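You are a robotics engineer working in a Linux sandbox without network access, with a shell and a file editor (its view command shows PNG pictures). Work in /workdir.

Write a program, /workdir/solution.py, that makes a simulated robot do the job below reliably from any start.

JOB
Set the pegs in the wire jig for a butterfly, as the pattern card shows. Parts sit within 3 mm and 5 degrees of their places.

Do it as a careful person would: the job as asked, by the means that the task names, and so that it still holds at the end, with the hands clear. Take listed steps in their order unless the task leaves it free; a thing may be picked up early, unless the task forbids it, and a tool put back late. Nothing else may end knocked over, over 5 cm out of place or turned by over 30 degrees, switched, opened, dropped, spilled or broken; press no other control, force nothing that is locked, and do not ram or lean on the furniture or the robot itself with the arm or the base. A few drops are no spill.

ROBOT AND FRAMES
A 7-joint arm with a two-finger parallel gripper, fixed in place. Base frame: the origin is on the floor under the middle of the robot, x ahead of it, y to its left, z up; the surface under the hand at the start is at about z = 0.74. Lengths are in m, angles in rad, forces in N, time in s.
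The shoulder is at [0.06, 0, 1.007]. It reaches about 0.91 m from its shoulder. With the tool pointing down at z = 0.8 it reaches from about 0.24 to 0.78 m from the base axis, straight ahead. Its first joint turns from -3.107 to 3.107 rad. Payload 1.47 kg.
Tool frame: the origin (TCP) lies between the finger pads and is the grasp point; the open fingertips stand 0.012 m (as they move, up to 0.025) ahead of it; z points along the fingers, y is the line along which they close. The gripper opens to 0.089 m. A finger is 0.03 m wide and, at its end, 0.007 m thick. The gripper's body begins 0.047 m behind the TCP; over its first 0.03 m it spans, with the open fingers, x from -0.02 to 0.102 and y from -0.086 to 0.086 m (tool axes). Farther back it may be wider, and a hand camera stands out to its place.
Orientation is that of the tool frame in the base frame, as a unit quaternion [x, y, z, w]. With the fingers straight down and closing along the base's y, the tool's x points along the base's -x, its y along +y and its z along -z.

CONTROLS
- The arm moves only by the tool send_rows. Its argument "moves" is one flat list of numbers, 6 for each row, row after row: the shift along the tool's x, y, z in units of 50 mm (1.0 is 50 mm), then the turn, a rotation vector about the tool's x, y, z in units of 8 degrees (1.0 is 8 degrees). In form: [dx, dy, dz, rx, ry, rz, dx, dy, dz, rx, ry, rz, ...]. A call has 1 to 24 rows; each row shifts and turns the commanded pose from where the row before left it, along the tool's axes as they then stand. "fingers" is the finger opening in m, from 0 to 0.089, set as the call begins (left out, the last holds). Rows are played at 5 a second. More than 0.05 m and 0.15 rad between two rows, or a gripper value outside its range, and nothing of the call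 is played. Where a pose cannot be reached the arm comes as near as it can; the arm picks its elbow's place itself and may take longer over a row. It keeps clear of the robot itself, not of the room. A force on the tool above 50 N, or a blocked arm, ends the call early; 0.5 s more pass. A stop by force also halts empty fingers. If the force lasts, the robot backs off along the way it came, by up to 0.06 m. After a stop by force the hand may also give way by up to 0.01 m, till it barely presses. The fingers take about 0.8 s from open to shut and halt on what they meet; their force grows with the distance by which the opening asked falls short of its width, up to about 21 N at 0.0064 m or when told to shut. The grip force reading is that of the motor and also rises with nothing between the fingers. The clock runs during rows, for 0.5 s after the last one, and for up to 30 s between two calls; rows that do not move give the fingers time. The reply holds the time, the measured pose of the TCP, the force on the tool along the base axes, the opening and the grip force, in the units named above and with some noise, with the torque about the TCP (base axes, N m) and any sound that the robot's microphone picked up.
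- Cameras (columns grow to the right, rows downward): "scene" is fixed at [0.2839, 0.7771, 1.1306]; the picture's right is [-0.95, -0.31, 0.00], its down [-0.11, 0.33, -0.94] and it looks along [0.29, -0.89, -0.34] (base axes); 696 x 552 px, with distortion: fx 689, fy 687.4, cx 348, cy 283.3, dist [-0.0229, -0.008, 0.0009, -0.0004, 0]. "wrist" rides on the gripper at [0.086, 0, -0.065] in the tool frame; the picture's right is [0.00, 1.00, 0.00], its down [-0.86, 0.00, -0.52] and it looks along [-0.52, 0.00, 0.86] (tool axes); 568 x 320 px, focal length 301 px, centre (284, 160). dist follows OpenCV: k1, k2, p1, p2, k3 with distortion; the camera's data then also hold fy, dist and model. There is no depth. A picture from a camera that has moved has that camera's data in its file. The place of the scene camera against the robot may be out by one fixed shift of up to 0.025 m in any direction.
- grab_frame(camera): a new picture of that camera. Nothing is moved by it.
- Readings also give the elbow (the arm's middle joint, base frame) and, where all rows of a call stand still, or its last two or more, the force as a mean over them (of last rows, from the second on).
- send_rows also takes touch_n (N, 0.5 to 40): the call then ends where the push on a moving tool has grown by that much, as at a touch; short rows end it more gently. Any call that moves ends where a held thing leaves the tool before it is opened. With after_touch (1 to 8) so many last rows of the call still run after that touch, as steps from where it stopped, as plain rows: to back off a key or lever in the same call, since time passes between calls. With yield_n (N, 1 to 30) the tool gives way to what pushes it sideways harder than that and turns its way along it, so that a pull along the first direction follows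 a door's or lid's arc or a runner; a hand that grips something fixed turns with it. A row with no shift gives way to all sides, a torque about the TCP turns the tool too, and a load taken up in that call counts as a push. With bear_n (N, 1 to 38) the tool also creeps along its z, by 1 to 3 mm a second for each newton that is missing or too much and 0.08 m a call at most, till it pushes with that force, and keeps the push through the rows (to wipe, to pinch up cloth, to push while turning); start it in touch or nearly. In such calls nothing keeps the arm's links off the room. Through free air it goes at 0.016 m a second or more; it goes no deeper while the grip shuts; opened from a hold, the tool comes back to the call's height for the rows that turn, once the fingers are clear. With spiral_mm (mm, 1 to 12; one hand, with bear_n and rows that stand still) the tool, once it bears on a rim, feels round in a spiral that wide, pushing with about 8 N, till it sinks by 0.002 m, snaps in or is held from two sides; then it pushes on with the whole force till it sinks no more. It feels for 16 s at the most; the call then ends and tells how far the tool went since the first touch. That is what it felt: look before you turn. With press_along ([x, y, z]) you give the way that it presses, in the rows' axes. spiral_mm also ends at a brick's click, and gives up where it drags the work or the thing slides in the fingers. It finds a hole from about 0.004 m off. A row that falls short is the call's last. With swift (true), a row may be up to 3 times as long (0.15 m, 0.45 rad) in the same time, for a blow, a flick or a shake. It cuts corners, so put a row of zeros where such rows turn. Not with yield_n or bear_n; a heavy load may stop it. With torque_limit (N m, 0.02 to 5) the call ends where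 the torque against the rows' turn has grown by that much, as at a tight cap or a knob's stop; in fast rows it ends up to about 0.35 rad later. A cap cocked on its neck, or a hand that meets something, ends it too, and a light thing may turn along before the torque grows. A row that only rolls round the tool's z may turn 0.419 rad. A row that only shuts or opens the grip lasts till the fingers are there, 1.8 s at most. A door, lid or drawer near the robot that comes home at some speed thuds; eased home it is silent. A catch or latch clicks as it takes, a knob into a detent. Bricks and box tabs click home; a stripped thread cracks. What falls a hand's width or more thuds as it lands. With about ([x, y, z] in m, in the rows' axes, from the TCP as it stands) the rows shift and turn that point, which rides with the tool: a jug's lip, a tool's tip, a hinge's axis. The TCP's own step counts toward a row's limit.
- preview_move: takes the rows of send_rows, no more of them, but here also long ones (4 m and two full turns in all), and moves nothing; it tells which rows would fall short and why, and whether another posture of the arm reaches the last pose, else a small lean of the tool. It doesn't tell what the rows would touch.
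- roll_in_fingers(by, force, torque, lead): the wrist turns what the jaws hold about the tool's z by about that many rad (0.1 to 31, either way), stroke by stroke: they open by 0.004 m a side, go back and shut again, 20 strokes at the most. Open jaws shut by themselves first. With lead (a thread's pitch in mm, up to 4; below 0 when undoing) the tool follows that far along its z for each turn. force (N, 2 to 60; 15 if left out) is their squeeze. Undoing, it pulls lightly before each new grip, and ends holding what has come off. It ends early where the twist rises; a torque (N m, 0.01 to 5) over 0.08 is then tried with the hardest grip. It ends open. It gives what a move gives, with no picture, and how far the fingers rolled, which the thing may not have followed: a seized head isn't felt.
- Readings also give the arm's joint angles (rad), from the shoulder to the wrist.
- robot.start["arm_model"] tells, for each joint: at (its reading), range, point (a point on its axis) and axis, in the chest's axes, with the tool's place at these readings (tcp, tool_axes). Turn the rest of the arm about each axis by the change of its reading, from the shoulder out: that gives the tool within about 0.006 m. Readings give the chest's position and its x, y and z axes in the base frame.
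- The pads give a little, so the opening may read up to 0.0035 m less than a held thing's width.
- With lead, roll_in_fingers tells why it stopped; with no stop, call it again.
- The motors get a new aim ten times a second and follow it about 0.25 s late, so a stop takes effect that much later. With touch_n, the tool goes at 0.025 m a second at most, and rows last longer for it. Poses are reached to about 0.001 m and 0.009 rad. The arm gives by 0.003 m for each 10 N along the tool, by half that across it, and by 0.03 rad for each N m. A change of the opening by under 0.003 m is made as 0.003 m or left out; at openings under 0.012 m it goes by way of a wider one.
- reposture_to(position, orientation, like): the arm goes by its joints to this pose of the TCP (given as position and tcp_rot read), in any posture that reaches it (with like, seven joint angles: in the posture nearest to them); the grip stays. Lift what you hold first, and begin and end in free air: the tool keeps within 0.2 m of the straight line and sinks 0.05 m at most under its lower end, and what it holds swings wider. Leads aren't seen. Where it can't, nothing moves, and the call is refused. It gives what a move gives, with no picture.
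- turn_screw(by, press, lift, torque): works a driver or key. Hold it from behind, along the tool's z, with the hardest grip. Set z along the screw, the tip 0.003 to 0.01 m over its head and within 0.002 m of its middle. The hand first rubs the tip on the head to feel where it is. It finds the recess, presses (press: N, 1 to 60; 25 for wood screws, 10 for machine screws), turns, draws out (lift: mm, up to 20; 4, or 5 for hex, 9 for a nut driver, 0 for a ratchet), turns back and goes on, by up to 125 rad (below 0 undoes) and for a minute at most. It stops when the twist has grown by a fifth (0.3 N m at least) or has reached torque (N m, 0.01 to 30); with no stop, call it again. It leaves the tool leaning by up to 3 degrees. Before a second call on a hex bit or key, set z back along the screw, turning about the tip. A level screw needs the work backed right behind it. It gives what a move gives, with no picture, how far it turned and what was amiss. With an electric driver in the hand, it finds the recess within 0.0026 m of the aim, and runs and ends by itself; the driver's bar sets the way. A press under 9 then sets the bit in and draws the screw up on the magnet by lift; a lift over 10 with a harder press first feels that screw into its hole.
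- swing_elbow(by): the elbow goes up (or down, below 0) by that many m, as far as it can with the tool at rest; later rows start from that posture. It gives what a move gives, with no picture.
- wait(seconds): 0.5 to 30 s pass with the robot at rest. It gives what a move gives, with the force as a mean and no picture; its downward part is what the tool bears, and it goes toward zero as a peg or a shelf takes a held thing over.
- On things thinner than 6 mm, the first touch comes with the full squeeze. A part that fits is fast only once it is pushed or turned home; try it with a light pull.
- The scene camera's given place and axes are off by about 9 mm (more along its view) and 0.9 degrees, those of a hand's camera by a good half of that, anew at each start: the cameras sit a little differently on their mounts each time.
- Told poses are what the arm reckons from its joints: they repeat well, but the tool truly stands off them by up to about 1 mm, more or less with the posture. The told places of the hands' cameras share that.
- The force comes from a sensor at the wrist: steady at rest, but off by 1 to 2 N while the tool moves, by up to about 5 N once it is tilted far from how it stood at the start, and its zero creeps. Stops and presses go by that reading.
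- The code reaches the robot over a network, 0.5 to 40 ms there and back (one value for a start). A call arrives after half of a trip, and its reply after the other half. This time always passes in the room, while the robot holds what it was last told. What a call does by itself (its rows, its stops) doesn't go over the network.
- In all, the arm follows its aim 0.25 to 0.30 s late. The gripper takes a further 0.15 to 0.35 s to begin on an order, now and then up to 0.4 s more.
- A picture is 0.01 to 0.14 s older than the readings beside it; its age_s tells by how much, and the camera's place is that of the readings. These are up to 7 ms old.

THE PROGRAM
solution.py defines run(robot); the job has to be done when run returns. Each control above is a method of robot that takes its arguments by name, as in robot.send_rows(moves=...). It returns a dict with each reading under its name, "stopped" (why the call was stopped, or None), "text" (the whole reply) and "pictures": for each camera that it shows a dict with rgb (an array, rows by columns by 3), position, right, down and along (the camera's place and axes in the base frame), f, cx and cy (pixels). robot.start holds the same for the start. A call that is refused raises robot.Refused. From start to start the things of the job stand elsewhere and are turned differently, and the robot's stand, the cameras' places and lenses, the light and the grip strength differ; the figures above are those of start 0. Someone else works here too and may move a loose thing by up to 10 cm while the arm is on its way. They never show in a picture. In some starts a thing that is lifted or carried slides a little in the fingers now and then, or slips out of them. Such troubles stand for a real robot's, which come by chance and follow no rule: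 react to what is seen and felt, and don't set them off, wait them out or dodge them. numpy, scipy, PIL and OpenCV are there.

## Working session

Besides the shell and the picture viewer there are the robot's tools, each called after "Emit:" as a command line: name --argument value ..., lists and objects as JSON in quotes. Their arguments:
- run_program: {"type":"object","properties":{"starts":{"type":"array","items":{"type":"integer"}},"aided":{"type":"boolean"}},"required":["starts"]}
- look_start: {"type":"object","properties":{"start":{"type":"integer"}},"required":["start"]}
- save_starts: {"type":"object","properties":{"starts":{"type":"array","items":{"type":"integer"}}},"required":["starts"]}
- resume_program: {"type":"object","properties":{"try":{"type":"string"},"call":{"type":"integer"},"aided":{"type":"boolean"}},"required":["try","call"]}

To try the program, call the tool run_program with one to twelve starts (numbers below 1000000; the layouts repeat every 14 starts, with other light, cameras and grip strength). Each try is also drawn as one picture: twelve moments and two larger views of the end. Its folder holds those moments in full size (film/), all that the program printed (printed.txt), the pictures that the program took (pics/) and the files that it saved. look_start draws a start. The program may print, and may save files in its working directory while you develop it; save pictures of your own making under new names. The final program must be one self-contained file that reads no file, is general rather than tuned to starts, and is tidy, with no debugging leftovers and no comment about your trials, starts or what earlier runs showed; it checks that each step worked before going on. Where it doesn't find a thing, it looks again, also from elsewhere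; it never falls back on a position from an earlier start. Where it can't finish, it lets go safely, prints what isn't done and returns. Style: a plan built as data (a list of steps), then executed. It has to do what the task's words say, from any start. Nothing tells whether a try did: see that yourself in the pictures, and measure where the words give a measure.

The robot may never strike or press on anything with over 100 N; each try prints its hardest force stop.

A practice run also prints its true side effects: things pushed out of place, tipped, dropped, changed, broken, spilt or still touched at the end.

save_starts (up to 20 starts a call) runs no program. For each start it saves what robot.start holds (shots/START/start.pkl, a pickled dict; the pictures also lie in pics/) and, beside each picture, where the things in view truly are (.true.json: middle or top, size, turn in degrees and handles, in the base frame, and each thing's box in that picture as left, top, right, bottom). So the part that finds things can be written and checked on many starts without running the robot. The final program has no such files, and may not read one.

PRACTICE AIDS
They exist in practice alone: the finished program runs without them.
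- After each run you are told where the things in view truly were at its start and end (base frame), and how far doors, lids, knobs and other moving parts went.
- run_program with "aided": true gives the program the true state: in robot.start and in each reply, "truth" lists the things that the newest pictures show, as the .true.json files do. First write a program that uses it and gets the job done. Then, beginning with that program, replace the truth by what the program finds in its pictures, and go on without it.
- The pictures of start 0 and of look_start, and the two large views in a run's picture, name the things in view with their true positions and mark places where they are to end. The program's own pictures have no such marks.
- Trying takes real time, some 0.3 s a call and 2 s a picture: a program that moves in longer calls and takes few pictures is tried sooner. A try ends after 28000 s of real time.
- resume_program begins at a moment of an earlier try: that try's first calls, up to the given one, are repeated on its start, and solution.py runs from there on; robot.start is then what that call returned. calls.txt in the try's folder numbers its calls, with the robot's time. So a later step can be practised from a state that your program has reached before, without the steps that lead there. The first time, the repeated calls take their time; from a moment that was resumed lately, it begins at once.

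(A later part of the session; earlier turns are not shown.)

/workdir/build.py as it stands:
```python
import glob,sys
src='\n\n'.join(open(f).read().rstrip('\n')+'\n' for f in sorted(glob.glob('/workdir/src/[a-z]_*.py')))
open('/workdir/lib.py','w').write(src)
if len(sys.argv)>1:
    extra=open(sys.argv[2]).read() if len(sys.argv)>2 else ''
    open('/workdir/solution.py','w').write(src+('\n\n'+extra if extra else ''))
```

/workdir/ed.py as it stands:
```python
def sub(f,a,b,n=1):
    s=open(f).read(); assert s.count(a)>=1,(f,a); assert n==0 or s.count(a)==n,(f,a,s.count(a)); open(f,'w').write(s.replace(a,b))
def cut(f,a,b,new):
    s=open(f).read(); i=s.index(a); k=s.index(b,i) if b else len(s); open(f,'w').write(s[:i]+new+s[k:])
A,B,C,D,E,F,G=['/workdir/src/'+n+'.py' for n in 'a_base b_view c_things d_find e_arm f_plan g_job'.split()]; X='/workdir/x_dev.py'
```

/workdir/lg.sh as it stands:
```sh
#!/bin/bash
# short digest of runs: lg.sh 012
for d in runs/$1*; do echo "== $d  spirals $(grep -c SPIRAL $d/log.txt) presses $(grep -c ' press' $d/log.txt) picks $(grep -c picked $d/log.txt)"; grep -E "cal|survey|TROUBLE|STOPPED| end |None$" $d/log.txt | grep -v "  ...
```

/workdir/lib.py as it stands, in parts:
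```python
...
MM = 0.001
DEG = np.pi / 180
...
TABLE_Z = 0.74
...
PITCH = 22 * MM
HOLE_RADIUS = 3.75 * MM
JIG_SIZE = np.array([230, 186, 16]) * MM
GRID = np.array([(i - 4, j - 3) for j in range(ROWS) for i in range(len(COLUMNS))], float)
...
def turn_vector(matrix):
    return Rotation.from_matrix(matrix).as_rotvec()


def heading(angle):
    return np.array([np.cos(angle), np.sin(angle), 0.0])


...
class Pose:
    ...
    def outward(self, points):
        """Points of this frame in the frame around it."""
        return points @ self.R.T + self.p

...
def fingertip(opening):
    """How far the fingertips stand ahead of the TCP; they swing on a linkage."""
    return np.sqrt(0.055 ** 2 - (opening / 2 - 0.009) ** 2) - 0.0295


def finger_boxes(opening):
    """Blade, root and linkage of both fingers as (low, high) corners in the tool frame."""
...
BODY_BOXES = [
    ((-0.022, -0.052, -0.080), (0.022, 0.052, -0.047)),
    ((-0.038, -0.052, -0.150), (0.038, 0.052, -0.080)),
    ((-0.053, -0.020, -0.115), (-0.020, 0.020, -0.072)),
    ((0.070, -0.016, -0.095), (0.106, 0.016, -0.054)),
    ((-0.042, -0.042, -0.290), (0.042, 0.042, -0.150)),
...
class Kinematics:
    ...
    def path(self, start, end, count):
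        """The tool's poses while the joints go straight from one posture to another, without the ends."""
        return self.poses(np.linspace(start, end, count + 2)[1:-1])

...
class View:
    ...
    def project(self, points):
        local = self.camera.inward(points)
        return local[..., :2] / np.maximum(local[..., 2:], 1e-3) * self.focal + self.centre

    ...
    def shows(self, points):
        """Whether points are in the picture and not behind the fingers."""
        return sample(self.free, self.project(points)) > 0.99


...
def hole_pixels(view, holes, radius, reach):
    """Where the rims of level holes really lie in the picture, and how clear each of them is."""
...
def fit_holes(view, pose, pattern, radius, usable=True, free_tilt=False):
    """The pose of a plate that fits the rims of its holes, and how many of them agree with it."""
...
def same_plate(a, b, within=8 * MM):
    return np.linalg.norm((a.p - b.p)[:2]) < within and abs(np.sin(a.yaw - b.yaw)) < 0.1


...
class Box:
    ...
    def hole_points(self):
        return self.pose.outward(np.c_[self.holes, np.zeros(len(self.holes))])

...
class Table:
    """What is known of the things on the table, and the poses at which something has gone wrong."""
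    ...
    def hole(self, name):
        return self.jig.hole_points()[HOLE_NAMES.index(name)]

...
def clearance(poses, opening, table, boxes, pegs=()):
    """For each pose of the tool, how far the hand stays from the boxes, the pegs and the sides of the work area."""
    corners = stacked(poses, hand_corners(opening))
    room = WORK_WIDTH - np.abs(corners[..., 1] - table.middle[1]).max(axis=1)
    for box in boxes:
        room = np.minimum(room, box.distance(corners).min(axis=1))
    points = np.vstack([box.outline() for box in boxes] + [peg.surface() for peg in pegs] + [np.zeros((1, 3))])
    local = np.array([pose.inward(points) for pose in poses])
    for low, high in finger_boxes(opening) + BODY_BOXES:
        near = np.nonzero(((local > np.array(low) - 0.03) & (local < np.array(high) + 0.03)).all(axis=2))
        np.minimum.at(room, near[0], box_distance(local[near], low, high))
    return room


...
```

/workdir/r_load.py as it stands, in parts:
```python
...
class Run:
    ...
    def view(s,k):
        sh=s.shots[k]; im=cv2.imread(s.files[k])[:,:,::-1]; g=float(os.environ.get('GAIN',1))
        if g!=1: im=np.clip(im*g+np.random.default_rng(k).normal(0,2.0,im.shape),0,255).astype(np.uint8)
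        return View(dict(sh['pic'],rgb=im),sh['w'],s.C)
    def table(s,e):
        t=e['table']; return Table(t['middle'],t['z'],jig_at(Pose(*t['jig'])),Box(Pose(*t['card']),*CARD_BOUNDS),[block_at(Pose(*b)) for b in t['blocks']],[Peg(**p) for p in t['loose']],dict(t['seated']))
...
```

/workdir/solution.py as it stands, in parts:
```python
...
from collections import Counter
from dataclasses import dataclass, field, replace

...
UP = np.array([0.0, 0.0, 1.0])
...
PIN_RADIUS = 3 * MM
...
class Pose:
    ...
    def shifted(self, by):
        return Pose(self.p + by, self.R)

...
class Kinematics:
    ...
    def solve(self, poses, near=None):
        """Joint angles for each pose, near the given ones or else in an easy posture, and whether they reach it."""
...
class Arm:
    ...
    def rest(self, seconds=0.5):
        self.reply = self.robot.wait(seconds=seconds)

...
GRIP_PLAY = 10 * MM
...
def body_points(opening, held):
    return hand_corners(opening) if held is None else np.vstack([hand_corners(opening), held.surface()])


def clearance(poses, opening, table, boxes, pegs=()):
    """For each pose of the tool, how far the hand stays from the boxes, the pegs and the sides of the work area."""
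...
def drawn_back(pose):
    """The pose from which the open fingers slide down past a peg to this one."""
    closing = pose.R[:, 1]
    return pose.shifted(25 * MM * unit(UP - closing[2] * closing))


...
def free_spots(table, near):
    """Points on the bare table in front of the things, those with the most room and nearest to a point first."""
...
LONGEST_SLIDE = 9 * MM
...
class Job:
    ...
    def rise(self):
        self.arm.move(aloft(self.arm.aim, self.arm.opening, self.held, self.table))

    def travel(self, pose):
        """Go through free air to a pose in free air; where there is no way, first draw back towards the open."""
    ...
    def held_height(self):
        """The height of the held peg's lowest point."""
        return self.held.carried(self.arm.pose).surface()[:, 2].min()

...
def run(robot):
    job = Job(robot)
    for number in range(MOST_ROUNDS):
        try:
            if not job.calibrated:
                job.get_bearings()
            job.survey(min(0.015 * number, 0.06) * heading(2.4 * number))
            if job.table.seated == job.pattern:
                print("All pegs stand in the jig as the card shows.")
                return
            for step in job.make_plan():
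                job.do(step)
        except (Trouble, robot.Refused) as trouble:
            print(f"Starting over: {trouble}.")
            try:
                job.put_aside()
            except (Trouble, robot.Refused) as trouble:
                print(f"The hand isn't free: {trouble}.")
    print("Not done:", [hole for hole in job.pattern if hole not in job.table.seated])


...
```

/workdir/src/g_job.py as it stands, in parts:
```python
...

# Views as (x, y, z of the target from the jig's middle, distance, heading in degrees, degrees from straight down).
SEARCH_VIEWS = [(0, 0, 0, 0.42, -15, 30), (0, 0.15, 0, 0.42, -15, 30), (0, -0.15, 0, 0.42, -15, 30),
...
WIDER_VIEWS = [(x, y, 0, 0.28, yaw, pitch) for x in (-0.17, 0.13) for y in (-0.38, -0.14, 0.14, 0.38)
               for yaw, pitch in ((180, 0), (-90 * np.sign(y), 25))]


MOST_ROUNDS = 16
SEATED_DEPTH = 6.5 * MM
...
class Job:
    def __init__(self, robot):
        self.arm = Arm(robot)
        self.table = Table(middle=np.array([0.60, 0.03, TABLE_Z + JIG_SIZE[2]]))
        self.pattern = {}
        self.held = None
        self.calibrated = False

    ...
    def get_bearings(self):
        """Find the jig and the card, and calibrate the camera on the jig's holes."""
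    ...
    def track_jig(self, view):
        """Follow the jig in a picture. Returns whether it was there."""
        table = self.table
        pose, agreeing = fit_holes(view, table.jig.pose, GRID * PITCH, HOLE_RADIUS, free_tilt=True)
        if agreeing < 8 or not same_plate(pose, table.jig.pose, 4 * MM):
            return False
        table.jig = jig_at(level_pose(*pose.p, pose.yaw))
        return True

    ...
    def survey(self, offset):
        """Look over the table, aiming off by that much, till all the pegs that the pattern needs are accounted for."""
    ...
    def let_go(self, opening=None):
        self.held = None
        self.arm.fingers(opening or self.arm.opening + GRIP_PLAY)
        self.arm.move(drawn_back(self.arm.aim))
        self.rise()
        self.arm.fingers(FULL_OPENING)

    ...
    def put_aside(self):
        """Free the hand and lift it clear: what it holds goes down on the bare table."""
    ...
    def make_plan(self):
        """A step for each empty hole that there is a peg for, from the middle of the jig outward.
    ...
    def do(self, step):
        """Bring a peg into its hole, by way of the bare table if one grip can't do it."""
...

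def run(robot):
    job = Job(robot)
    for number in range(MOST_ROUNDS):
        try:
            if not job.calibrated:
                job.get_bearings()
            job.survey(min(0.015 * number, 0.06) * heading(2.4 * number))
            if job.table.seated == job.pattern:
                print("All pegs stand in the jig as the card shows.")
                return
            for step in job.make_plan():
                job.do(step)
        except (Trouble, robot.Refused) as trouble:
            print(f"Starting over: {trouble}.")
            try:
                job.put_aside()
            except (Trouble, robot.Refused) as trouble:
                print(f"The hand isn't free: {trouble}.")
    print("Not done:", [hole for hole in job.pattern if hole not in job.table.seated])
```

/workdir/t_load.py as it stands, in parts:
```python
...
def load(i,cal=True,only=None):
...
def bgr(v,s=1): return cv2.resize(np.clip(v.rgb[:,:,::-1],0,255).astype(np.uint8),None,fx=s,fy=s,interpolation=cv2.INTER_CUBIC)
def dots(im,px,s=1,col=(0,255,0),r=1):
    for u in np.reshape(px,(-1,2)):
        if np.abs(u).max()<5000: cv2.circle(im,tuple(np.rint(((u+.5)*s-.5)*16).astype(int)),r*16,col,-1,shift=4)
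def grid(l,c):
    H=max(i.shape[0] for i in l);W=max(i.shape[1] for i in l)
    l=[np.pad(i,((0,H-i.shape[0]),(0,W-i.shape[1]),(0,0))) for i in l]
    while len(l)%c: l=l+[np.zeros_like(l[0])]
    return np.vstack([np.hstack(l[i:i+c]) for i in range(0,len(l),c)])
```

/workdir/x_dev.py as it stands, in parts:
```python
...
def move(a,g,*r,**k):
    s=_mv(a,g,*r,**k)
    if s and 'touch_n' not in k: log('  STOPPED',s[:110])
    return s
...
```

Emit:
run_program --starts '[109,153,132,107,101,122]' --aided true

```text
start 109: the program ran to its end; ended at 1068 s after 604 calls; force stops 0; side effects: none; picture: runs/026_start109/film.png
truly, at the start (base frame, m): wire jig middle [0.597, 0.157, 0.748], turned -8.0 degrees; yellow jig peg middle [0.704, 0.349, 0.755], turned 40.0 degrees; yellow jig peg middle [0.587, -0.242, 0.755], turned -104.0 degrees; blue jig peg middle [0.713, -0.124, 0.755], turned 162.0 degrees; blue jig peg middle [0.528, 0.297, 0.755], turned 4.0 degrees; red jig peg middle [0.628, 0.511, 0.748], turned 179.0 degrees; red jig peg middle [0.564, -0.134, 0.755], turned -178.0 degrees; red jig peg middle [0.662, 0.51, 0.755], turned 72.0 degrees; red jig peg middle [0.666, -0.13, 0.763], turned -90.0 degrees; black jig peg middle [0.562, 0.471, 0.755], turned -87.0 degrees; black jig peg middle [0.582, -0.012, 0.755], turned -66.0 degrees; black jig peg middle [0.567, 0.41, 0.755], turned 12.0 degrees; black jig peg middle [0.715, -0.026, 0.745], turned 107.0 degrees; black jig peg middle [0.564, 0.377, 0.755], turned -100.0 degrees; black jig peg middle [0.568, -0.058, 0.745], turned -89.0 degrees; pale peg block middle [0.638, 0.39, 0.749], turned -90.0 degrees
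truly, at the end (base frame, m): wire jig middle [0.597, 0.158, 0.748], turned -8.0 degrees; yellow jig peg middle [0.665, 0.17, 0.761], turned 32.0 degrees; yellow jig peg middle [0.535, 0.189, 0.761], turned 3.0 degrees; blue jig peg middle [0.547, 0.121, 0.761], turned -163.0 degrees; blue jig peg middle [0.634, 0.108, 0.761], turned -116.0 degrees; red jig peg middle [0.68, 0.123, 0.761], turned -147.0 degrees; red jig peg middle [0.506, 0.148, 0.761], turned -155.0 degrees; red jig peg middle [0.6, 0.179, 0.761], turned 81.0 degrees; red jig peg middle [0.587, 0.092, 0.761], turned -53.0 degrees; black jig peg middle [0.585, 0.226, 0.761], turned -140.0 degrees; black jig peg middle [0.618, 0.154, 0.761], turned -52.0 degrees; black jig peg middle [0.575, 0.161, 0.761], turned -42.0 degrees; black jig peg middle [0.628, 0.22, 0.761], turned 173.0 degrees; black jig peg middle [0.693, 0.21, 0.761], turned 175.0 degrees; black jig peg middle [0.519, 0.236, 0.761], turned 122.0 degrees; pale peg block middle [0.638, 0.39, 0.749], turned -90.0 degrees
Starting over: the black peg has moved.
All pegs stand in the jig as the card shows.

start 153: the program ran to its end; ended at 678 s after 426 calls; force stops 0; side effects: none; picture: runs/026_start153/film.png
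truly, at the start (base frame, m): wire jig middle [0.708, -0.02, 0.748], turned -90.0 degrees; yellow jig peg middle [0.748, 0.361, 0.755], turned -92.0 degrees; yellow jig peg middle [0.716, -0.22, 0.763], turned -90.0 degrees; blue jig peg middle [0.6, -0.315, 0.752], turned 92.0 degrees; blue jig peg middle [0.764, 0.233, 0.755], turned -113.0 degrees; red jig peg middle [0.614, 0.282, 0.755], turned -177.0 degrees; red jig peg middle [0.661, -0.169, 0.755], turned -8.0 degrees; red jig peg middle [0.695, 0.126, 0.755], turned -121.0 degrees; red jig peg middle [0.716, -0.28, 0.763], turned -90.0 degrees; black jig peg middle [0.657, 0.128, 0.755], turned 168.0 degrees; black jig peg middle [0.616, -0.235, 0.755], turned -64.0 degrees; black jig peg middle [0.612, 0.124, 0.755], turned -172.0 degrees; black jig peg middle [0.666, -0.4, 0.755], turned 4.0 degrees; black jig peg middle [0.678, 0.357, 0.755], turned 1.0 degrees; black jig peg middle [0.701, -0.158, 0.755], turned 84.0 degrees; pale peg block middle [0.688, 0.24, 0.749], turned -90.0 degrees
truly, at the end (base frame, m): wire jig middle [0.708, -0.02, 0.748], turned -90.0 degrees; yellow jig peg middle [0.73, -0.086, 0.761], turned -147.0 degrees; yellow jig peg middle [0.73, 0.046, 0.761], turned -54.0 degrees; blue jig peg middle [0.664, -0.064, 0.761], turned -25.0 degrees; blue jig peg middle [0.664, 0.024, 0.761], turned -161.0 degrees; red jig peg middle [0.642, -0.02, 0.761], turned -162.0 degrees; red jig peg middle [0.686, 0.068, 0.761], turned -1.0 degrees; red jig peg middle [0.73, -0.02, 0.761], turned -28.0 degrees; red jig peg middle [0.686, -0.108, 0.761], turned -99.0 degrees; black jig peg middle [0.774, 0.003, 0.761], turned -171.0 degrees; black jig peg middle [0.774, -0.042, 0.761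], turned -69.0 degrees; black jig peg middle [0.708, -0.042, 0.761], turned -180.0 degrees; black jig peg middle [0.774, 0.068, 0.761], turned 75.0 degrees; black jig peg middle [0.774, -0.108, 0.761], turned -80.0 degrees; black jig peg middle [0.708, 0.002, 0.761], turned 109.0 degrees; pattern card middle [0.962, 0.09, 0.873], turned -89.0 degrees
All pegs stand in the jig as the card shows.

start 132: the program ran to its end; ended at 1412 s after 755 calls; force stops 0; side effects: none; picture: runs/026_start132/film.png
truly, at the start (base frame, m): wire jig middle [0.658, -0.02, 0.748], turned -90.0 degrees; yellow jig peg middle [0.666, 0.24, 0.763], turned -90.0 degrees; yellow jig peg middle [0.567, -0.389, 0.755], turned -169.0 degrees; blue jig peg middle [0.566, -0.283, 0.755], turned -36.0 degrees; blue jig peg middle [0.712, 0.2, 0.755], turned -73.0 degrees; red jig peg middle [0.638, 0.125, 0.748], turned 173.0 degrees; red jig peg middle [0.693, -0.158, 0.755], turned 30.0 degrees; red jig peg middle [0.713, 0.29, 0.755], turned 44.0 degrees; red jig peg middle [0.567, -0.228, 0.748], turned 92.0 degrees; black jig peg middle [0.565, 0.227, 0.755], turned 166.0 degrees; black jig peg middle [0.708, -0.23, 0.745], turned -87.0 degrees; black jig peg middle [0.69, 0.355, 0.745], turned -2.0 degrees; black jig peg middle [0.568, -0.324, 0.755], turned 75.0 degrees; black jig peg middle [0.714, 0.337, 0.755], turned 167.0 degrees; black jig peg middle [0.578, -0.162, 0.755], turned -84.0 degrees
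truly, at the end (base frame, m): wire jig middle [0.687, -0.026, 0.748], turned -89.0 degrees; yellow jig peg middle [0.708, 0.041, 0.761], turned -114.0 degrees; yellow jig peg middle [0.71, -0.091, 0.761], turned -124.0 degrees; blue jig peg middle [0.642, 0.018, 0.761], turned -46.0 degrees; blue jig peg middle [0.644, -0.07, 0.761], turned -130.0 degrees; red jig peg middle [0.666, -0.114, 0.761], turned -170.0 degrees; red jig peg middle [0.709, -0.025, 0.761], turned 44.0 degrees; red jig peg middle [0.621, -0.027, 0.761], turned -12.0 degrees; red jig peg middle [0.663, 0.062, 0.761], turned -103.0 degrees; black jig peg middle [0.687, -0.004, 0.761], turned 136.0 degrees; black jig peg middle [0.754, -0.046, 0.761], turned -35.0 degrees; black jig peg middle [0.751, 0.064, 0.761], turned -116.0 degrees; black jig peg middle [0.753, -0.002, 0.761], turned 77.0 degrees; black jig peg middle [0.688, -0.047, 0.761], turned 66.0 degrees; black jig peg middle [0.755, -0.112, 0.761], turned 115.0 degrees; pattern card middle [0.901, -0.005, 0.873], turned -81.0 degrees
Starting over: the black peg isn't seen to stand in D4.
Starting over: the black peg didn't go into J7.
All pegs stand in the jig as the card shows.

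start 107: the program ran to its end; ended at 663 s after 395 calls; force stops 0; side effects: none; picture: runs/026_start107/film.png
truly, at the start (base frame, m): wire jig middle [0.658, -0.02, 0.748], turned -90.0 degrees; yellow jig peg middle [0.652, 0.118, 0.754], turned -20.0 degrees; yellow jig peg middle [0.705, -0.23, 0.755], turned -138.0 degrees; blue jig peg middle [0.714, -0.305, 0.752], turned -65.0 degrees; blue jig peg middle [0.709, 0.353, 0.755], turned -146.0 degrees; red jig peg middle [0.608, 0.315, 0.763], turned -90.0 degrees; red jig peg middle [0.562, -0.227, 0.755], turned 99.0 degrees; red jig peg middle [0.714, 0.132, 0.755], turned -157.0 degrees; red jig peg middle [0.612, -0.392, 0.755], turned -123.0 degrees; black jig peg middle [0.565, 0.337, 0.755], turned -41.0 degrees; black jig peg middle [0.709, -0.374, 0.755], turned -24.0 degrees; black jig peg middle [0.562, 0.143, 0.755], turned -116.0 degrees; black jig peg middle [0.696, -0.163, 0.755], turned 146.0 degrees; black jig peg middle [0.563, 0.259, 0.755], turned -7.0 degrees; black jig peg middle [0.66, -0.159, 0.755], turned -74.0 degrees
truly, at the end (base frame, m): wire jig middle [0.658, -0.02, 0.748], turned -90.0 degrees; yellow jig peg middle [0.68, 0.046, 0.761], turned -34.0 degrees; yellow jig peg middle [0.68, -0.086, 0.761], turned -121.0 degrees; blue jig peg middle [0.614, -0.064, 0.761], turned -73.0 degrees; blue jig peg middle [0.614, 0.024, 0.761], turned -152.0 degrees; red jig peg middle [0.636, -0.108, 0.761], turned -152.0 degrees; red jig peg middle [0.68, -0.02, 0.761], turned -83.0 degrees; red jig peg middle [0.636, 0.068, 0.761], turned -151.0 degrees; red jig peg middle [0.592, -0.02, 0.761], turned -118.0 degrees; black jig peg middle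 [0.724, 0.002, 0.761], turned -106.0 degrees; black jig peg middle [0.724, -0.042, 0.761], turned 11.0 degrees; black jig peg middle [0.724, -0.108, 0.761], turned 174.0 degrees; black jig peg middle [0.658, -0.042, 0.761], turned 164.0 degrees; black jig peg middle [0.724, 0.068, 0.761], turned 1.0 degrees; black jig peg middle [0.658, 0.002, 0.761], turned -74.0 degrees; pattern card middle [0.897, 0.036, 0.873], turned -95.0 degrees
All pegs stand in the jig as the card shows.

start 101: the program ran to its end; ended at 1002 s after 621 calls; force stops 0; side effects: none; picture: runs/026_start101/film.png
truly, at the start (base frame, m): wire jig middle [0.608, 0.03, 0.748], turned -90.0 degrees; yellow jig peg middle [0.522, 0.27, 0.755], turned 99.0 degrees; yellow jig peg middle [0.673, -0.17, 0.755], turned -122.0 degrees; blue jig peg middle [0.512, -0.249, 0.755], turned -169.0 degrees; blue jig peg middle [0.641, 0.175, 0.755], turned -167.0 degrees; red jig peg middle [0.558, 0.365, 0.763], turned -90.0 degrees; red jig peg middle [0.671, -0.245, 0.748], turned 76.0 degrees; red jig peg middle [0.521, 0.214, 0.755], turned 88.0 degrees; red jig peg middle [0.628, -0.243, 0.763], turned -95.0 degrees; black jig peg middle [0.664, 0.302, 0.755], turned 41.0 degrees; black jig peg middle [0.512, -0.16, 0.755], turned -67.0 degrees; black jig peg middle [0.678, 0.227, 0.745], turned -88.0 degrees; black jig peg middle [0.665, -0.297, 0.745], turned -89.0 degrees; black jig peg middle [0.513, 0.331, 0.755], turned 79.0 degrees; black jig peg middle [0.534, -0.12, 0.755], turned -81.0 degrees; dark peg block middle [0.6, -0.24, 0.749], turned -95.0 degrees
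truly, at the end (base frame, m): wire jig middle [0.608, 0.03, 0.748], turned -90.0 degrees; yellow jig peg middle [0.63, -0.036, 0.761], turned -11.0 degrees; yellow jig peg middle [0.63, 0.097, 0.761], turned -109.0 degrees; blue jig peg middle [0.564, -0.013, 0.761], turned -126.0 degrees; blue jig peg middle [0.564, 0.075, 0.761], turned -150.0 degrees; red jig peg middle [0.586, 0.118, 0.761], turned -132.0 degrees; red jig peg middle [0.586, -0.058, 0.761], turned 42.0 degrees; red jig peg middle [0.63, 0.03, 0.761], turned -84.0 degrees; red jig peg middle [0.542, 0.03, 0.761], turned -40.0 degrees; black jig peg middle [0.674, 0.009, 0.761], turned 5.0 degrees; black jig peg middle [0.674, 0.052, 0.761], turned -23.0 degrees; black jig peg middle [0.674, 0.118, 0.761], turned -87.0 degrees; black jig peg middle [0.674, -0.057, 0.761], turned -41.0 degrees; black jig peg middle [0.608, 0.052, 0.761], turned 20.0 degrees; black jig peg middle [0.608, 0.008, 0.761], turned -53.0 degrees; pattern card middle [0.852, 0.105, 0.873], turned -96.0 degrees
Starting over: the arm was stopped on its way (the held thing left the tool; the commanded pose is now the measured one).
All pegs stand in the jig as the card shows.

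start 122: the program ran to its end; ended at 838 s after 513 calls; force stops 0; side effects: none; picture: runs/026_start122/film.png
truly, at the start (base frame, m): wire jig middle [0.608, 0.13, 0.748], turned -90.0 degrees; yellow jig peg middle [0.616, 0.39, 0.763], turned -90.0 degrees; yellow jig peg middle [0.512, -0.169, 0.754], turned 17.0 degrees; blue jig peg middle [0.661, -0.018, 0.755], turned 112.0 degrees; blue jig peg middle [0.597, 0.508, 0.755], turned -10.0 degrees; red jig peg middle [0.513, 0.373, 0.755], turned 3.0 degrees; red jig peg middle [0.664, -0.133, 0.755], turned 6.0 degrees; red jig peg middle [0.512, 0.441, 0.755], turned -65.0 degrees; red jig peg middle [0.574, -0.003, 0.748], turned 123.0 degrees; black jig peg middle [0.639, 0.271, 0.755], turned -43.0 degrees; black jig peg middle [0.512, -0.227, 0.755], turned 23.0 degrees; black jig peg middle [0.511, 0.501, 0.755], turned 111.0 degrees; black jig peg middle [0.662, -0.243, 0.755], turned -109.0 degrees; black jig peg middle [0.637, 0.509, 0.755], turned -19.0 degrees; black jig peg middle [0.526, -0.033, 0.755], turned -41.0 degrees; dark peg block middle [0.588, -0.13, 0.749], turned -90.0 degrees
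truly, at the end (base frame, m): wire jig middle [0.608, 0.13, 0.748], turned -90.0 degrees; yellow jig peg middle [0.63, 0.197, 0.761], turned -123.0 degrees; yellow jig peg middle [0.63, 0.064, 0.761], turned -6.0 degrees; blue jig peg middle [0.564, 0.175, 0.761], turned 121.0 degrees; blue jig peg middle [0.564, 0.086, 0.761], turned 95.0 degrees; red jig peg middle [0.586, 0.042, 0.761], turned -62.0 degrees; red jig peg middle [0.542, 0.13, 0.761], turned 43.0 degrees; red jig peg middle [0.586, 0.218, 0.761], turned -103.0 degrees; red jig peg middle [0.63, 0.13, 0.761], turned 56.0 degrees; black jig peg middle [0.608, 0.152, 0.761], turned -34.0 degrees; black jig peg middle [0.674, 0.152, 0.761], turned 29.0 degrees; black jig peg middle [0.608, 0.108, 0.761], turned 16.0 degrees; black jig peg middle [0.674, 0.109, 0.761], turned -67.0 degrees; black jig peg middle [0.674, 0.042, 0.761], turned -15.0 degrees; black jig peg middle [0.674, 0.218, 0.761], turned -72.0 degrees; pattern card middle [0.85, 0.139, 0.873], turned -84.0 degrees
Starting over: the blue peg has moved.
All pegs stand in the jig as the card shows.
```

```bash
cd /workdir; ./lg.sh 026 130; grep -n -B12 -A3 "TROUBLE" runs/026_start132/log.txt | cut -c1-160
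```

```text
== runs/026_start101  spirals 7 presses 9 picks 22
  24   32 #9 cal [ 0.6 -3.5 -3.3] [-0.  -0.1 -0. ] cast [ 7.6  1.7 -9.3] jig [607.9  31.1 755.7] [0.608, 0.03, 0.748]
 114   87 #23 survey seated 0 blocks 2 loose 14 yel36 yel38 blu0 blu0 red0 red0 red0 red90 bla89 bla0 bla0 bla90 bla0 bla0
 489  513 #76 TROUBLE the arm was stopped on its way (the held thing left the tool; the commanded pose is now the measured one)
 550  568 #90 survey seated 10 blocks 2 loose 4 yel179 red89 bla89 bla89
 976 1002 #142 survey seated 14 blocks 2 loose 0 
 976 1002 #142 end 14 refused 6
== runs/026_start107  spirals 5 presses 9 picks 14
  24   31 #9 cal [-1.2  2.3 -5.7] [-0.2  0.2 -0.3] cast [ 4.3  1.1 -5.4] jig [658.5 -19.7 757. ] [0.658, -0.02, 0.748]
 110   86 #23 survey seated 0 blocks 2 loose 14 yel32 yel37 blu41 blu0 red0 red0 red0 red0 bla0 bla0 bla0 bla0 bla0 bla0
 642  662 #97 survey seated 14 blocks 2 loose 0 
 642  662 #97 end 14 refused 1
== runs/026_start109  spirals 5 presses 10 picks 18
  23   29 #9 cal [-0.8  6.1 12.2] [ 0.6 -0.2  0.2] cast [ 2.6  1.7 -4.4] jig [596.7 157.9 755.3] [0.597, 0.157, 0.748]
 104   79 #23 survey seated 0 blocks 2 loose 14 yel32 yel37 blu179 blu0 red90 red0 red0 red0 bla89 bla0 bla0 bla0 bla0 bla89
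 131  119 #26 TROUBLE the black peg has moved
 357  246 #56 survey seated 0 blocks 2 loose 14 yel37 yel33 blu179 blu0 red89 red0 red0 red0 bla0 bla89 bla0 bla0 bla0 bla89
 519  435 #75   SPIRAL [-0.8 -2.1 -5.9] None
 671  583 #90   SPIRAL [ 0.5 -0.8 -2.6] None
1159 1068 #147 survey seated 14 blocks 2 loose 0 
1159 1068 #147 end 14 refused 4
== runs/026_start122  spirals 0 presses 5 picks 17
  26   32 #9 cal [-0.6  3.3 -0.6] [ 0.   0.4 -0.3] cast [ 7.5 -0.3 -7.2] jig [607.2 130.5 755.6] [0.608, 0.13, 0.748]
 114   80 #23 survey seated 0 blocks 2 loose 14 yel28 yel0 blu0 blu0 red90 red0 red0 red0 bla0 bla0 bla0 bla0 bla0 bla0
 411  417 #64 TROUBLE the blue peg has moved
 471  466 #78 survey seated 6 blocks 2 loose 8 yel28 yel0 blu0 blu89 red0 red0 red0 bla0
 812  838 #126 survey seated 14 blocks 2 loose 0 
 812  838 #126 end 14 refused 4
== runs/026_start132  spirals 9 presses 12 picks 22
  26   34 #9 cal [  3.5   2.6 -14.5] [ 0.2 -0.2  0.2] cast [ 1.   0.5 -1.6] jig [658.4 -19.7 755.9] [0.658, -0.02, 0.748]
 129   89 #23 survey seated 0 blocks 2 loose 14 yel0 yel0 blu0 blu0 red0 red90 red90 red0 bla89 bla0 bla0 bla90 bla0 bla0
 192  173 #29   SPIRAL [-0.2  1.8 -0.4] None
 224  207 #33 TROUBLE the black peg isn't seen to stand in D4
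 467  343 #64 survey seated 0 blocks 2 loose 14 yel0 yel7 blu0 blu0 red89 red90 red0 red0 bla89 bla0 bla90 bla0 bla0 bla0
1247 1116 #153   SPIRAL [0.8 1.4 0.1] None
1292 1140 #154   SPIRAL [-4.7  2.3  0.1] None
1331 1164 #155   SPIRAL [-4.3  1.6 -0.1] None
1331 1164 #155 TROUBLE the black peg didn't go into J7
1503 1294 #185 survey seated 12 blocks 2 loose 2 bla0 bla0
1622 1412 #199 survey seated 14 blocks 2 loose 0 
1622 1412 #199 end 14 refused 6
== runs/026_start153  spirals 4 presses 5 picks 15
  23   26 #9 cal [-0.2  3.  12.5] [-0.5  0.2  0.3] cast [ 4.5 -0.1 -4.2] jig [708.1 -20.1 755.9] [0.708, -0.02, 0.748]
 127   81 #23 survey seated 0 blocks 2 loose 14 yel0 yel0 blu0 blu90 red0 red0 red0 red0 bla0 bla0 bla0 bla0 bla0 bla0
 658  678 #101 survey seated 14 blocks 2 loose 0 
 658  678 #101 end 14 refused 2
1-  26   34 #9 cal [  3.5   2.6 -14.5] [ 0.2 -0.2  0.2] cast [ 1.   0.5 -1.6] jig [658.4 -19.7 755.9] [0.658, -0.02, 0.748]
2- 129   89 #23 survey seated 0 blocks 2 loose 14 yel0 yel0 blu0 blu0 red0 red90 red90 red0 bla89 bla0 bla0 bla90 bla0 bla0
3- 148  123 #25 inspect black [ 578. -161.  761.] t0 moved [0.2 0.8 0.8] err [0.1 0.7 0.7] tilt 0/0 s0.82
4- 148  123 #25   plan c0.4 x0.0 y0.0 z22.4 g0.0 -> black [658.   2. 768.] t0 lean 0>0
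5- 156  136 #26   picked x0.3 y0.0 z22.3 g0.0 w 0.0107
6- 160  138 #27   held x0.3 y0.4 z22.3 g0.0 s0.77 err [-0.4  1.   0.9] tilt 0/1 | before err [-0.8  0.8  0.9] tilt 0/1
7- 175  154 #29   lowered [ 0.6  0.1 12. ] [ 0.1 -0.3  0.8] True
8- 177  157 #29   press [0.2 0.  0. ] None
9- 192  173 #29   SPIRAL [-0.2  1.8 -0.4] None
10- 194  175 #30   held x0.3 y0.5 z24.3 g0.0 s0.41 err [ 0.1  1.4 -1.5] tilt 0/0 | before err [ 0.   1.4 -1.5] tilt 0/0
11- 207  190 #32   lowered [ 0.4 -0.1 10.1] [-0.1  0.2  0.7] True
12- 219  202 #32   SPIRAL [  5.   -4.3 -10.1] stopped in row 2: it sank and bears again, or is h
13: 224  207 #33 TROUBLE the black peg isn't seen to stand in D4
14- 467  343 #64 survey seated 0 blocks 2 loose 14 yel0 yel7 blu0 blu0 red89 red90 red0 red0 bla89 bla0 bla90 bla0 bla0 bla0
15- 483  380 #66 inspect red [ 693. -158.  760.] t0 moved [ 0.1 -0.2 -0. ] err [0.4 0.3 0.5] tilt 0/0 s0.97
16- 487  380 #66   plan c1.0 x0.0 y0.0 z22.5 g0.0 -> red [709. -25. 768.] t0 lean 0>0
--
131-1175 1075 #151   plan c2.9 x-8.0 y0.0 z22.4 g15.0 -> black [ 756. -112.  768.] t0 lean 15>15
132-1187 1088 #152   picked x-8.4 y0.0 z22.3 g15.0 w 0.0107
133-1191 1091 #153   held x-8.4 y0.0 z22.3 g15.0 s0.22 err [ 0.4 -0.5 -0.6] tilt 0/1 | before err [ 0.4 -0.5 -0.6] tilt 0/1
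134-1198 1096 #153   lowered [-0.  -0.2 10.2] [0.5 0.4 0.4] True
135-1204 1099 #153   press [0.5 0.  0. ] None
136-1247 1116 #153   SPIRAL [0.8 1.4 0.1] None
137-1251 1117 #154   held x-8.4 y0.1 z22.3 g15.0 s0.23 err [ 1.  -0.6 -1. ] tilt 0/1 | before err [ 1.  -0.6 -1. ] tilt 0/1
138-1257 1123 #154   lowered [ 0.2 -0.4 10. ] [0.1 0.7 0.4] True
139-1292 1140 #154   SPIRAL [-4.7  2.3  0.1] None
140-1295 1142 #155   held x-8.4 y0.1 z22.3 g15.0 s0.24 err [ 0.8 -0.4 -1. ] tilt 0/4 | before err [ 0.8 -0.4 -1. ] tilt 0/4
141-1301 1147 #155   lowered [ 0.6 -0.3 10.1] [0.4 0.5 0.3] True
142-1331 1164 #155   SPIRAL [-4.3  1.6 -0.1] None
143:1331 1164 #155 TROUBLE the black peg didn't go into J7
144-1503 1294 #185 survey seated 12 blocks 2 loose 2 bla0 bla0
145-1531 1330 #187 inspect black [ 484. -180.  760.] t0 moved [ 0.3 -0.1  0.2] err [ 0.6  0.9 -0.5] tilt 0/0 s0.93
146-1533 1330 #187   plan c0.9 x0.0 y0.0 z18.4 g0.0 -> black [687.  -3. 768.] t0 lean 0>0
```

```bash
cd /workdir && python3 - <<'EOF'
import pickle
d=pickle.load(open('runs/026_start132/data.pkl','rb')); last=None
for k,s in enumerate(d['shots']):
    for t in s['truth']:
        if t['name']=='wire jig' and t['centre']!=last: print(k,t['centre'],{a:b for a,b in t.items() if 'yaw' in a or 'turn' in a},s['who'][-3:]); last=t['centre']
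EOF
```

```text
0 [0.658, -0.02, 0.748] {'yaw': -90.0} ['search_jig', 'look_from', 'look']
27 [0.687, -0.026, 0.748] {'yaw': -89.0} ['insert', 'aim_at', 'hover']
```

```bash
cd /workdir && cat > t_j.py <<'EOF'
from r_load import *
r=Run('026_start132')
for e in r.events:
    if 150<=e['shot']<=156 or 25<=e['shot']<=33: tb=r.table(e); print(e['shot'],e['kind'],tb.jig.pose.p*1000,tb.jig.pose.yaw/DEG,'J7',tb.hole('J7')*1000)
ims=[]
for k in (28,29,153,154):
    e=[e for e in r.events if e['shot']<=k][-1]; tb=r.table(e); v=r.view(k)
    pose,n=fit_holes(v,tb.jig.pose,GRID*PITCH,HOLE_RADIUS,free_tilt=True)
    px,cl=hole_pixels(v,pose.outward(np.c_[GRID*PITCH,np.zeros(63)]),HOLE_RADIUS,1.2*MM)
    print(k,n,(pose.p-tb.jig.pose.p)*1000,turn_vector(pose.R@tb.jig.pose.R.T)/DEG,'shown',v.shows(tb.jig.hole_points()).sum(),np.sort(cl)[::-1][:30].round(2))
    im=bgr(v,1); dots(im,v.project(pose.outward(np.c_[GRID*PITCH,np.zeros(63)]))); ims.append(im)
cv2.imwrite('v/a.png',grid(ims,2))
EOF
python3 t_j.py
```

```text
25 inspect [658.31 -20.09 756.15] -90.0152643798514 J7 [ 724.29 -108.11  756.15]
27 held [658.31 -20.09 756.15] -90.0152643798514 J7 [ 724.29 -108.11  756.15]
30 held [657.61 -19.35 754.86] -89.36506961581556 J7 [ 724.58 -106.61  754.86]
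33 trouble [658.04 -18.57 754.51] -88.7333863404509 J7 [ 725.97 -105.09  754.51]
151 inspect [687.75 -25.16 755.6 ] -88.83294064812661 J7 [ 755.53 -111.8   755.6 ]
153 held [687.75 -25.16 755.6 ] -88.83294064812661 J7 [ 755.53 -111.8   755.6 ]
154 held [687.16 -25.06 755.61] -88.65037998521576 J7 [ 755.22 -111.48  755.61]
155 held [687.11 -25.09 755.68] -88.65483580569416 J7 [ 755.15 -111.51  755.68]
155 trouble [687.04 -25.05 755.69] -88.63211847610566 J7 [ 755.12 -111.45  755.69]
28 0 [0. 0. 0.] [0. 0. 0.] shown 61 [0.25 0.23 0.23 0.22 0.21 0.2  0.2  0.2  0.2  0.2  0.2  0.2  0.19 0.19 0.19 0.18 0.18 0.18 0.18 0.17 0.17 0.17 0.17 0.17 0.17 0.17 0.17 0.17 0.16 0.16]
29 9 [-0.7   0.74 -1.3 ] [-1.   -0.01  0.65] shown 54 [0.36 0.35 0.34 0.34 0.33 0.32 0.32 0.31 0.31 0.14 0.13 0.13 0.13 0.13 0.13 0.13 0.13 0.12 0.12 0.12 0.12 0.12 0.12 0.12 0.12 0.12 0.12 0.12 0.12 0.12]
153 35 [-0.59  0.1   0.01] [-0.2   0.18  0.18] shown 55 [1.2  1.12 1.12 1.09 1.03 1.01 1.   0.95 0.95 0.94 0.87 0.81 0.78 0.77 0.76 0.67 0.66 0.66 0.65 0.6  0.59 0.59 0.55 0.55 0.53 0.5  0.49 0.49 0.47 0.47]
154 34 [-0.06 -0.02  0.08] [-0.19  0.25 -0.  ] shown 55 [1.13 1.13 1.07 1.06 1.03 1.01 0.97 0.94 0.92 0.9  0.87 0.86 0.85 0.72 0.7  0.68 0.66 0.66 0.65 0.63 0.6  0.58 0.56 0.55 0.55 0.54 0.52 0.5  0.5  0.48]
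```

View /workdir/v/a.png

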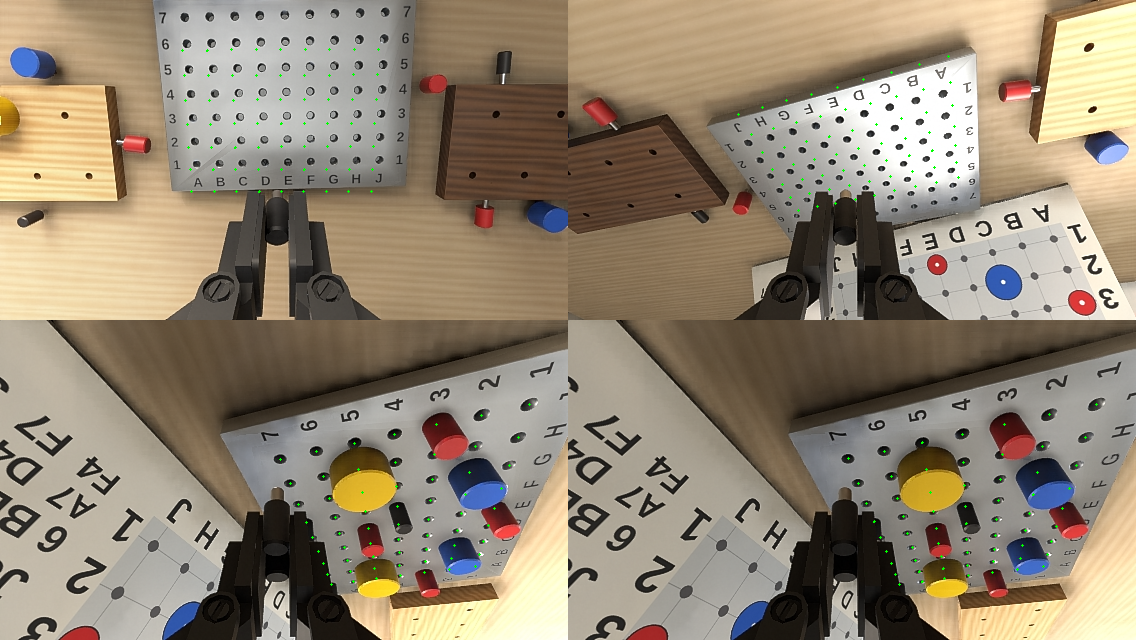

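```bash
cd /workdir && awk '$0 ~ /10(8|9)[0-9]\.|11[0-6][0-9]\./' runs/026_start132/calls.txt | cut -c1-260 | head -40; sed -n 147,160p runs/026_start132/log.txt | cut -c1-170; python3 - <<'EOF'
import pickle
d=pickle.load(open('runs/026_start132/data.pkl','rb'))
for k in (153,154,155):
    print(k,d['shots'][k]['q'],[ (t['centre'],t.get('tilt'),t.get('yaw')) for t in d['shots'][k]['truth'] if t['name']=='black jig peg' and t['centre'][2]>.79])
EOF
```

```text
597 1080.2 s reposture_to
598 1080.6 s grab_frame
599 1082.6 s send_rows
600 1083.4 s send_rows
601 1085.0 s send_rows
602 1087.0 s send_rows
603 1088.1 s send_rows
604 1090.6 s reposture_to
605 1091.0 s grab_frame
606 1091.8 s send_rows
607 1093.8 s send_rows
608 1095.8 s send_rows
609 1098.8 s send_rows
610 1115.6 s send_rows
611 1116.6 s send_rows
612 1117.4 s reposture_to
613 1117.7 s grab_frame
614 1118.6 s send_rows
615 1120.6 s send_rows
616 1122.7 s send_rows
617 1139.8 s send_rows
618 1140.8 s send_rows
619 1141.7 s reposture_to
620 1142.0 s grab_frame
621 1142.9 s send_rows
622 1144.9 s send_rows
623 1147.0 s send_rows
624 1164.2 s send_rows
625 1165.2 s wait
626 1166.2 s send_rows
627 1168.4 s reposture_to
1543 1342 #188   picked x-0.0 y0.0 z18.3 g0.0 w 0.0107
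1546 1344 #189   held x-0.0 y0.5 z18.3 g0.0 s0.45 err [ 0.1  0.5 -0.6] tilt 0/0 | before err [-0.2  0.1 -0.6] tilt 0/0
1554 1350 #189   lowered [ 0.4 -0.1  7.7] [-1.2  0.9  0.6] True
1562 1353 #189   press [-0.2  0.3 -8.4] None
1570 1358 #190   done D4 err [-0.2  0.6  0.4] tilt 0/0
1580 1366 #192 inspect black [ 489. -160.  759.] t0 moved [ 0.2 -0.3 -0.3] err [ 0.8  0.2 -0.7] tilt 0/0 s0.95
1580 1366 #192   plan c0.4 x0.0 y0.0 z22.4 g0.0 -> black [ 755. -112.  768.] t0 lean 0>0
1591 1377 #193   picked x-0.5 y0.0 z22.5 g0.0 w 0.0107
1596 1380 #194   held x-0.5 y0.4 z22.5 g0.0 s0.70 err [ 1.  -0.4 -0.7] tilt 0/0 | before err [ 1.3 -0.1 -0.7] tilt 0/0
1602 1385 #194   lowered [-0.2 -0.2  7.9] [-1.2 -0.1  0.5] True
1606 1388 #194   press [-0.4 -0.2 -8.2] None
1610 1393 #195   done J7 err [ 0.2  0.4 -0.1] tilt 0/0
1622 1412 #199 survey seated 14 blocks 2 loose 0 
1622 1412 #199 end 14 refused 6
153 [-0.251  1.012 -0.016  0.89   0.29   1.253  1.477] [([0.75, -0.133, 0.815], 0, 61.0), ([0.756, -0.111, 0.815], 1, 177.0)]
154 [-0.248  1.005 -0.024  0.902  0.298  1.246  1.473] [([0.75, -0.133, 0.816], 0, 61.0), ([0.755, -0.111, 0.816], 1, 176.0)]
155 [-0.244  1.004 -0.033  0.906  0.305  1.246  1.47 ] [([0.749, -0.133, 0.816], 0, 61.0), ([0.755, -0.111, 0.816], 4, 177.0)]
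```

```bash
cd /workdir && cat > /tmp/e.py <<'EOF'
from ed import *
sub(F,'''    """For each pose of the tool, how far the hand stays from the boxes, the pegs and the sides of the work area."""
''','''    """For each pose of the tool, how far the hand and its jaws' gap stay from boxes, pegs and the work area's sides."""
''')
sub(F,'''    for low, high in finger_boxes(opening) + BODY_BOXES:
        near =''','''    gap = (-15 * MM, -opening / 2, -47 * MM), (15 * MM, opening / 2, fingertip(opening))
    for low, high in finger_boxes(opening) + BODY_BOXES + [gap]:
        near =''')
EOF
python3 /tmp/e.py; python3 build.py; cat > t_j.py <<'EOF'
from r_load import *
for d in sorted(glob.glob('runs/'+sys.argv[1]+'*')):
    r=Run(os.path.basename(d)); out=[]
    for k,s in enumerate(r.shots):
        if s['who'][-1] in('hover','insert') and 'insert' in s['who'] or 'check_jig' in s['who']:
            es=[e for e in r.events if e['shot']>=k]
            if not es: continue
            tb=r.table(es[0]); v=r.view(k); pose,n=fit_holes(v,tb.jig.pose,GRID*PITCH,HOLE_RADIUS,free_tilt=True)
            sh=v.shows(tb.jig.hole_points()).sum(); out.append((n/max(sh,1),n,int(sh),k,s['who'][-1]))
    print(d,len(out),['%.2f %d/%d #%d %s'%o for o in sorted(out)[:4]])
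EOF
python3 t_j.py 026 & python3 t_j.py 022; wait
```

```text
runs/026_start101 40 ['0.30 18/61 #129 insert', '0.34 20/58 #138 insert', '0.36 21/58 #128 hover', '0.50 16/32 #99 insert']
runs/026_start107 36 ['0.53 18/34 #88 insert', '0.62 29/47 #78 insert', '0.63 27/43 #92 hover', '0.63 40/63 #97 look']
runs/026_start109 40 ['0.00 0/10 #100 hover', '0.57 13/23 #143 insert', '0.59 16/27 #138 insert', '0.62 15/24 #137 hover']
runs/026_start122 40 ['0.50 27/54 #122 insert', '0.57 32/56 #112 hover', '0.59 32/54 #121 hover', '0.60 26/43 #107 hover']
runs/026_start132 53 ['0.09 5/57 #33 insert', '0.11 5/46 #30 hover', '0.15 7/46 #27 hover', '0.50 18/36 #127 insert']
runs/026_start153 36 ['0.56 24/43 #67 hover', '0.56 22/39 #77 hover', '0.60 38/63 #97 insert', '0.65 11/17 #72 hover']
runs/022_start28 36 ['0.44 12/27 #73 insert', '0.51 31/61 #93 insert', '0.56 34/61 #78 insert', '0.57 36/63 #83 insert']
runs/022_start31 36 ['0.44 21/48 #99 hover', '0.55 16/29 #73 insert', '0.62 39/63 #100 insert', '0.62 20/32 #72 hover']
runs/022_start32 36 ['0.44 8/18 #78 insert', '0.53 17/32 #91 hover', '0.56 10/18 #77 hover', '0.56 18/32 #92 insert']
runs/022_start34 76 ['0.59 10/17 #118 insert', '0.60 9/15 #117 hover', '0.62 29/47 #379 hover', '0.62 10/16 #132 insert']
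runs/022_start37 40 ['0.56 14/25 #102 hover', '0.58 25/43 #37 hover', '0.62 39/63 #112 look', '0.63 17/27 #103 insert']
runs/022_start39 44 ['0.33 3/9 #87 hover', '0.59 33/56 #102 insert', '0.60 18/30 #154 insert', '0.61 11/18 #145 insert']
```

```bash
cd /workdir && cat > /tmp/e.py <<'EOF'
from ed import *
sub(G,'''        if agreeing < 8 or not same_plate(pose, table.jig.pose, 4 * MM):''','''        if agreeing < max(8, view.shows(table.jig.hole_points()).sum() / 4) or not same_plate(pose, table.jig.pose, 4 * MM):''')
sub(G,'''Table(middle=np.array([0.60, 0.03, TABLE_Z + JIG_SIZE[2]]))''','''Table(middle=FIRST_LOOK)''')
sub(G,'''# Views as (x, y, z of''','''FIRST_LOOK = np.array([0.60, 0.03, TABLE_Z + JIG_SIZE[2]])

# Views as (x, y, z of''')
sub(G,'''(-90 * np.sign(y), 25))]


MOST''','''(-90 * np.sign(y), 25))]

MOST''')
cut(G,'def run(robot):',None,'''def run(robot):
    """Survey, plan and act, round after round, till a survey finds the whole pattern in the jig."""
    job, setbacks = Job(robot), (Trouble, robot.Refused, ValueError)
    for number in range(MOST_ROUNDS):
        try:
            if not job.calibrated:
                job.get_bearings()
            job.survey(min(0.015 * number, 0.06) * heading(2.4 * number))
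            if job.table.seated == job.pattern:
                print("All pegs stand in the jig as the card shows.")
                return
            for step in job.make_plan():
                job.do(step)
        except setbacks as setback:
            print(f"Looking again: {setback}.")
            try:
                job.put_aside()
            except setbacks as setback:
                print(f"The peg couldn't be put aside: {setback}.")
                job.let_go()
    left = [f"{colour} in {hole}" for hole, colour in job.pattern.items() if hole not in job.table.seated]
    print("Not done:", ", ".join(left) or ("the last check" if job.pattern else "the whole pattern") + ".")
''')
EOF
python3 /tmp/e.py; python3 build.py x x_dev.py; grep -n "def put_aside" -A24 src/g_job.py
```

```text
305:    def put_aside(self):
306-        """Free the hand and lift it clear: what it holds goes down on the bare table."""
307-        arm, table = self.arm, self.table
308-        arm.rest()
309-        if self.held is None or arm.opening < PIN_RADIUS:
310-            self.held = None
311-            arm.move(drawn_back(arm.aim))
312-            return self.rise()
313-        for _ in range(3):
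314-            self.rise()
315-            poses = [arm.aim.shifted((spot - arm.aim.outward(self.held.middle)) * [1, 1, 0]) for spot in free_spots(table, arm.aim.p)]
316-            drop = (table.z - arm.aim.outward(body_points(arm.opening, self.held))[:, 2].min()) * UP
317-            low = [pose.shifted(drop) for pose in poses]
318-            usable = arm.kinematics.solve(low)[1] & (clearance(low, arm.opening + GRIP_PLAY, table, table.boxes, table.pegs) > 3 * MM)
319-            if usable.any():
320-                self.travel(poses[usable.argmax()])
321-            arm.move(arm.aim.shifted(drop - 10 * MM * UP), touch_n=2.5)
322-            if self.held_height() < table.z + LONGEST_SLIDE:
323-                break
324-            table.failed.append(arm.pose)
325-        self.let_go()
326-
327-    # ------------------------------------------------------------ the plan
328-
329-    def make_plan(self):
```

```bash
cd /workdir && cat > /tmp/e.py <<'EOF'
from ed import *
cut(G,'    def put_aside(self):','    # ------------------------------------------------------------ the plan','''    def holding(self):
        """Whether a peg is still between the fingers, once they have come to rest."""
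        self.arm.rest()
        if self.arm.opening < PIN_RADIUS:
            self.held = None
        return self.held is not None

    def go_over_free_spot(self):
        """Carry the peg, turned as it is, to above a spot where it can go down on the bare table."""
        arm, table = self.arm, self.table
        self.rise()
        middle, lowest = arm.aim.outward(self.held.middle), arm.aim.outward(body_points(arm.opening, self.held))[:, 2].min()
        high = [arm.aim.shifted((spot - middle) * [1, 1, 0]) for spot in free_spots(table, middle)]
        low = [pose.shifted((table.z - lowest) * UP) for pose in high]
        usable = arm.kinematics.solve(low)[1] & (clearance(low, arm.opening + GRIP_PLAY, table, table.boxes, table.pegs) > 3 * MM)
        if usable.any():
            self.travel(high[usable.argmax()])

    def put_aside(self):
        """Free the hand and lift it clear: what it holds goes down gently, on the bare table if that can be done."""
        arm, table = self.arm, self.table
        for _ in range(3):
            with suppress(Trouble):
                if self.holding():
                    self.go_over_free_spot()
            if not self.holding():
                arm.move(drawn_back(arm.aim))
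                return self.rise()
            arm.move(arm.aim.shifted((table.z - 10 * MM - self.held_height()) * UP), touch_n=2.5)
            if self.held_height() < table.z + LONGEST_SLIDE:
                break
            table.failed.append(arm.pose)
        self.let_go()

''')
sub(G,'''    job, setbacks = Job(robot), (Trouble, robot.Refused, ValueError)
''','''    job = Job(robot)
''')
cut(G,'''        except setbacks as setback:
            print(f"Looking''','''    left = [''','''        except (Trouble, robot.Refused, ValueError) as trouble:
            print(f"Looking again: {trouble}.")
            job.put_aside()
''')
sub(A,'from dataclasses','from contextlib import suppress\nfrom dataclasses')
EOF
python3 /tmp/e.py; python3 build.py x x_dev.py; python3 -m pyflakes solution.py 2>&1 | head
```

```text
python3.13: No module named pyflakes
```

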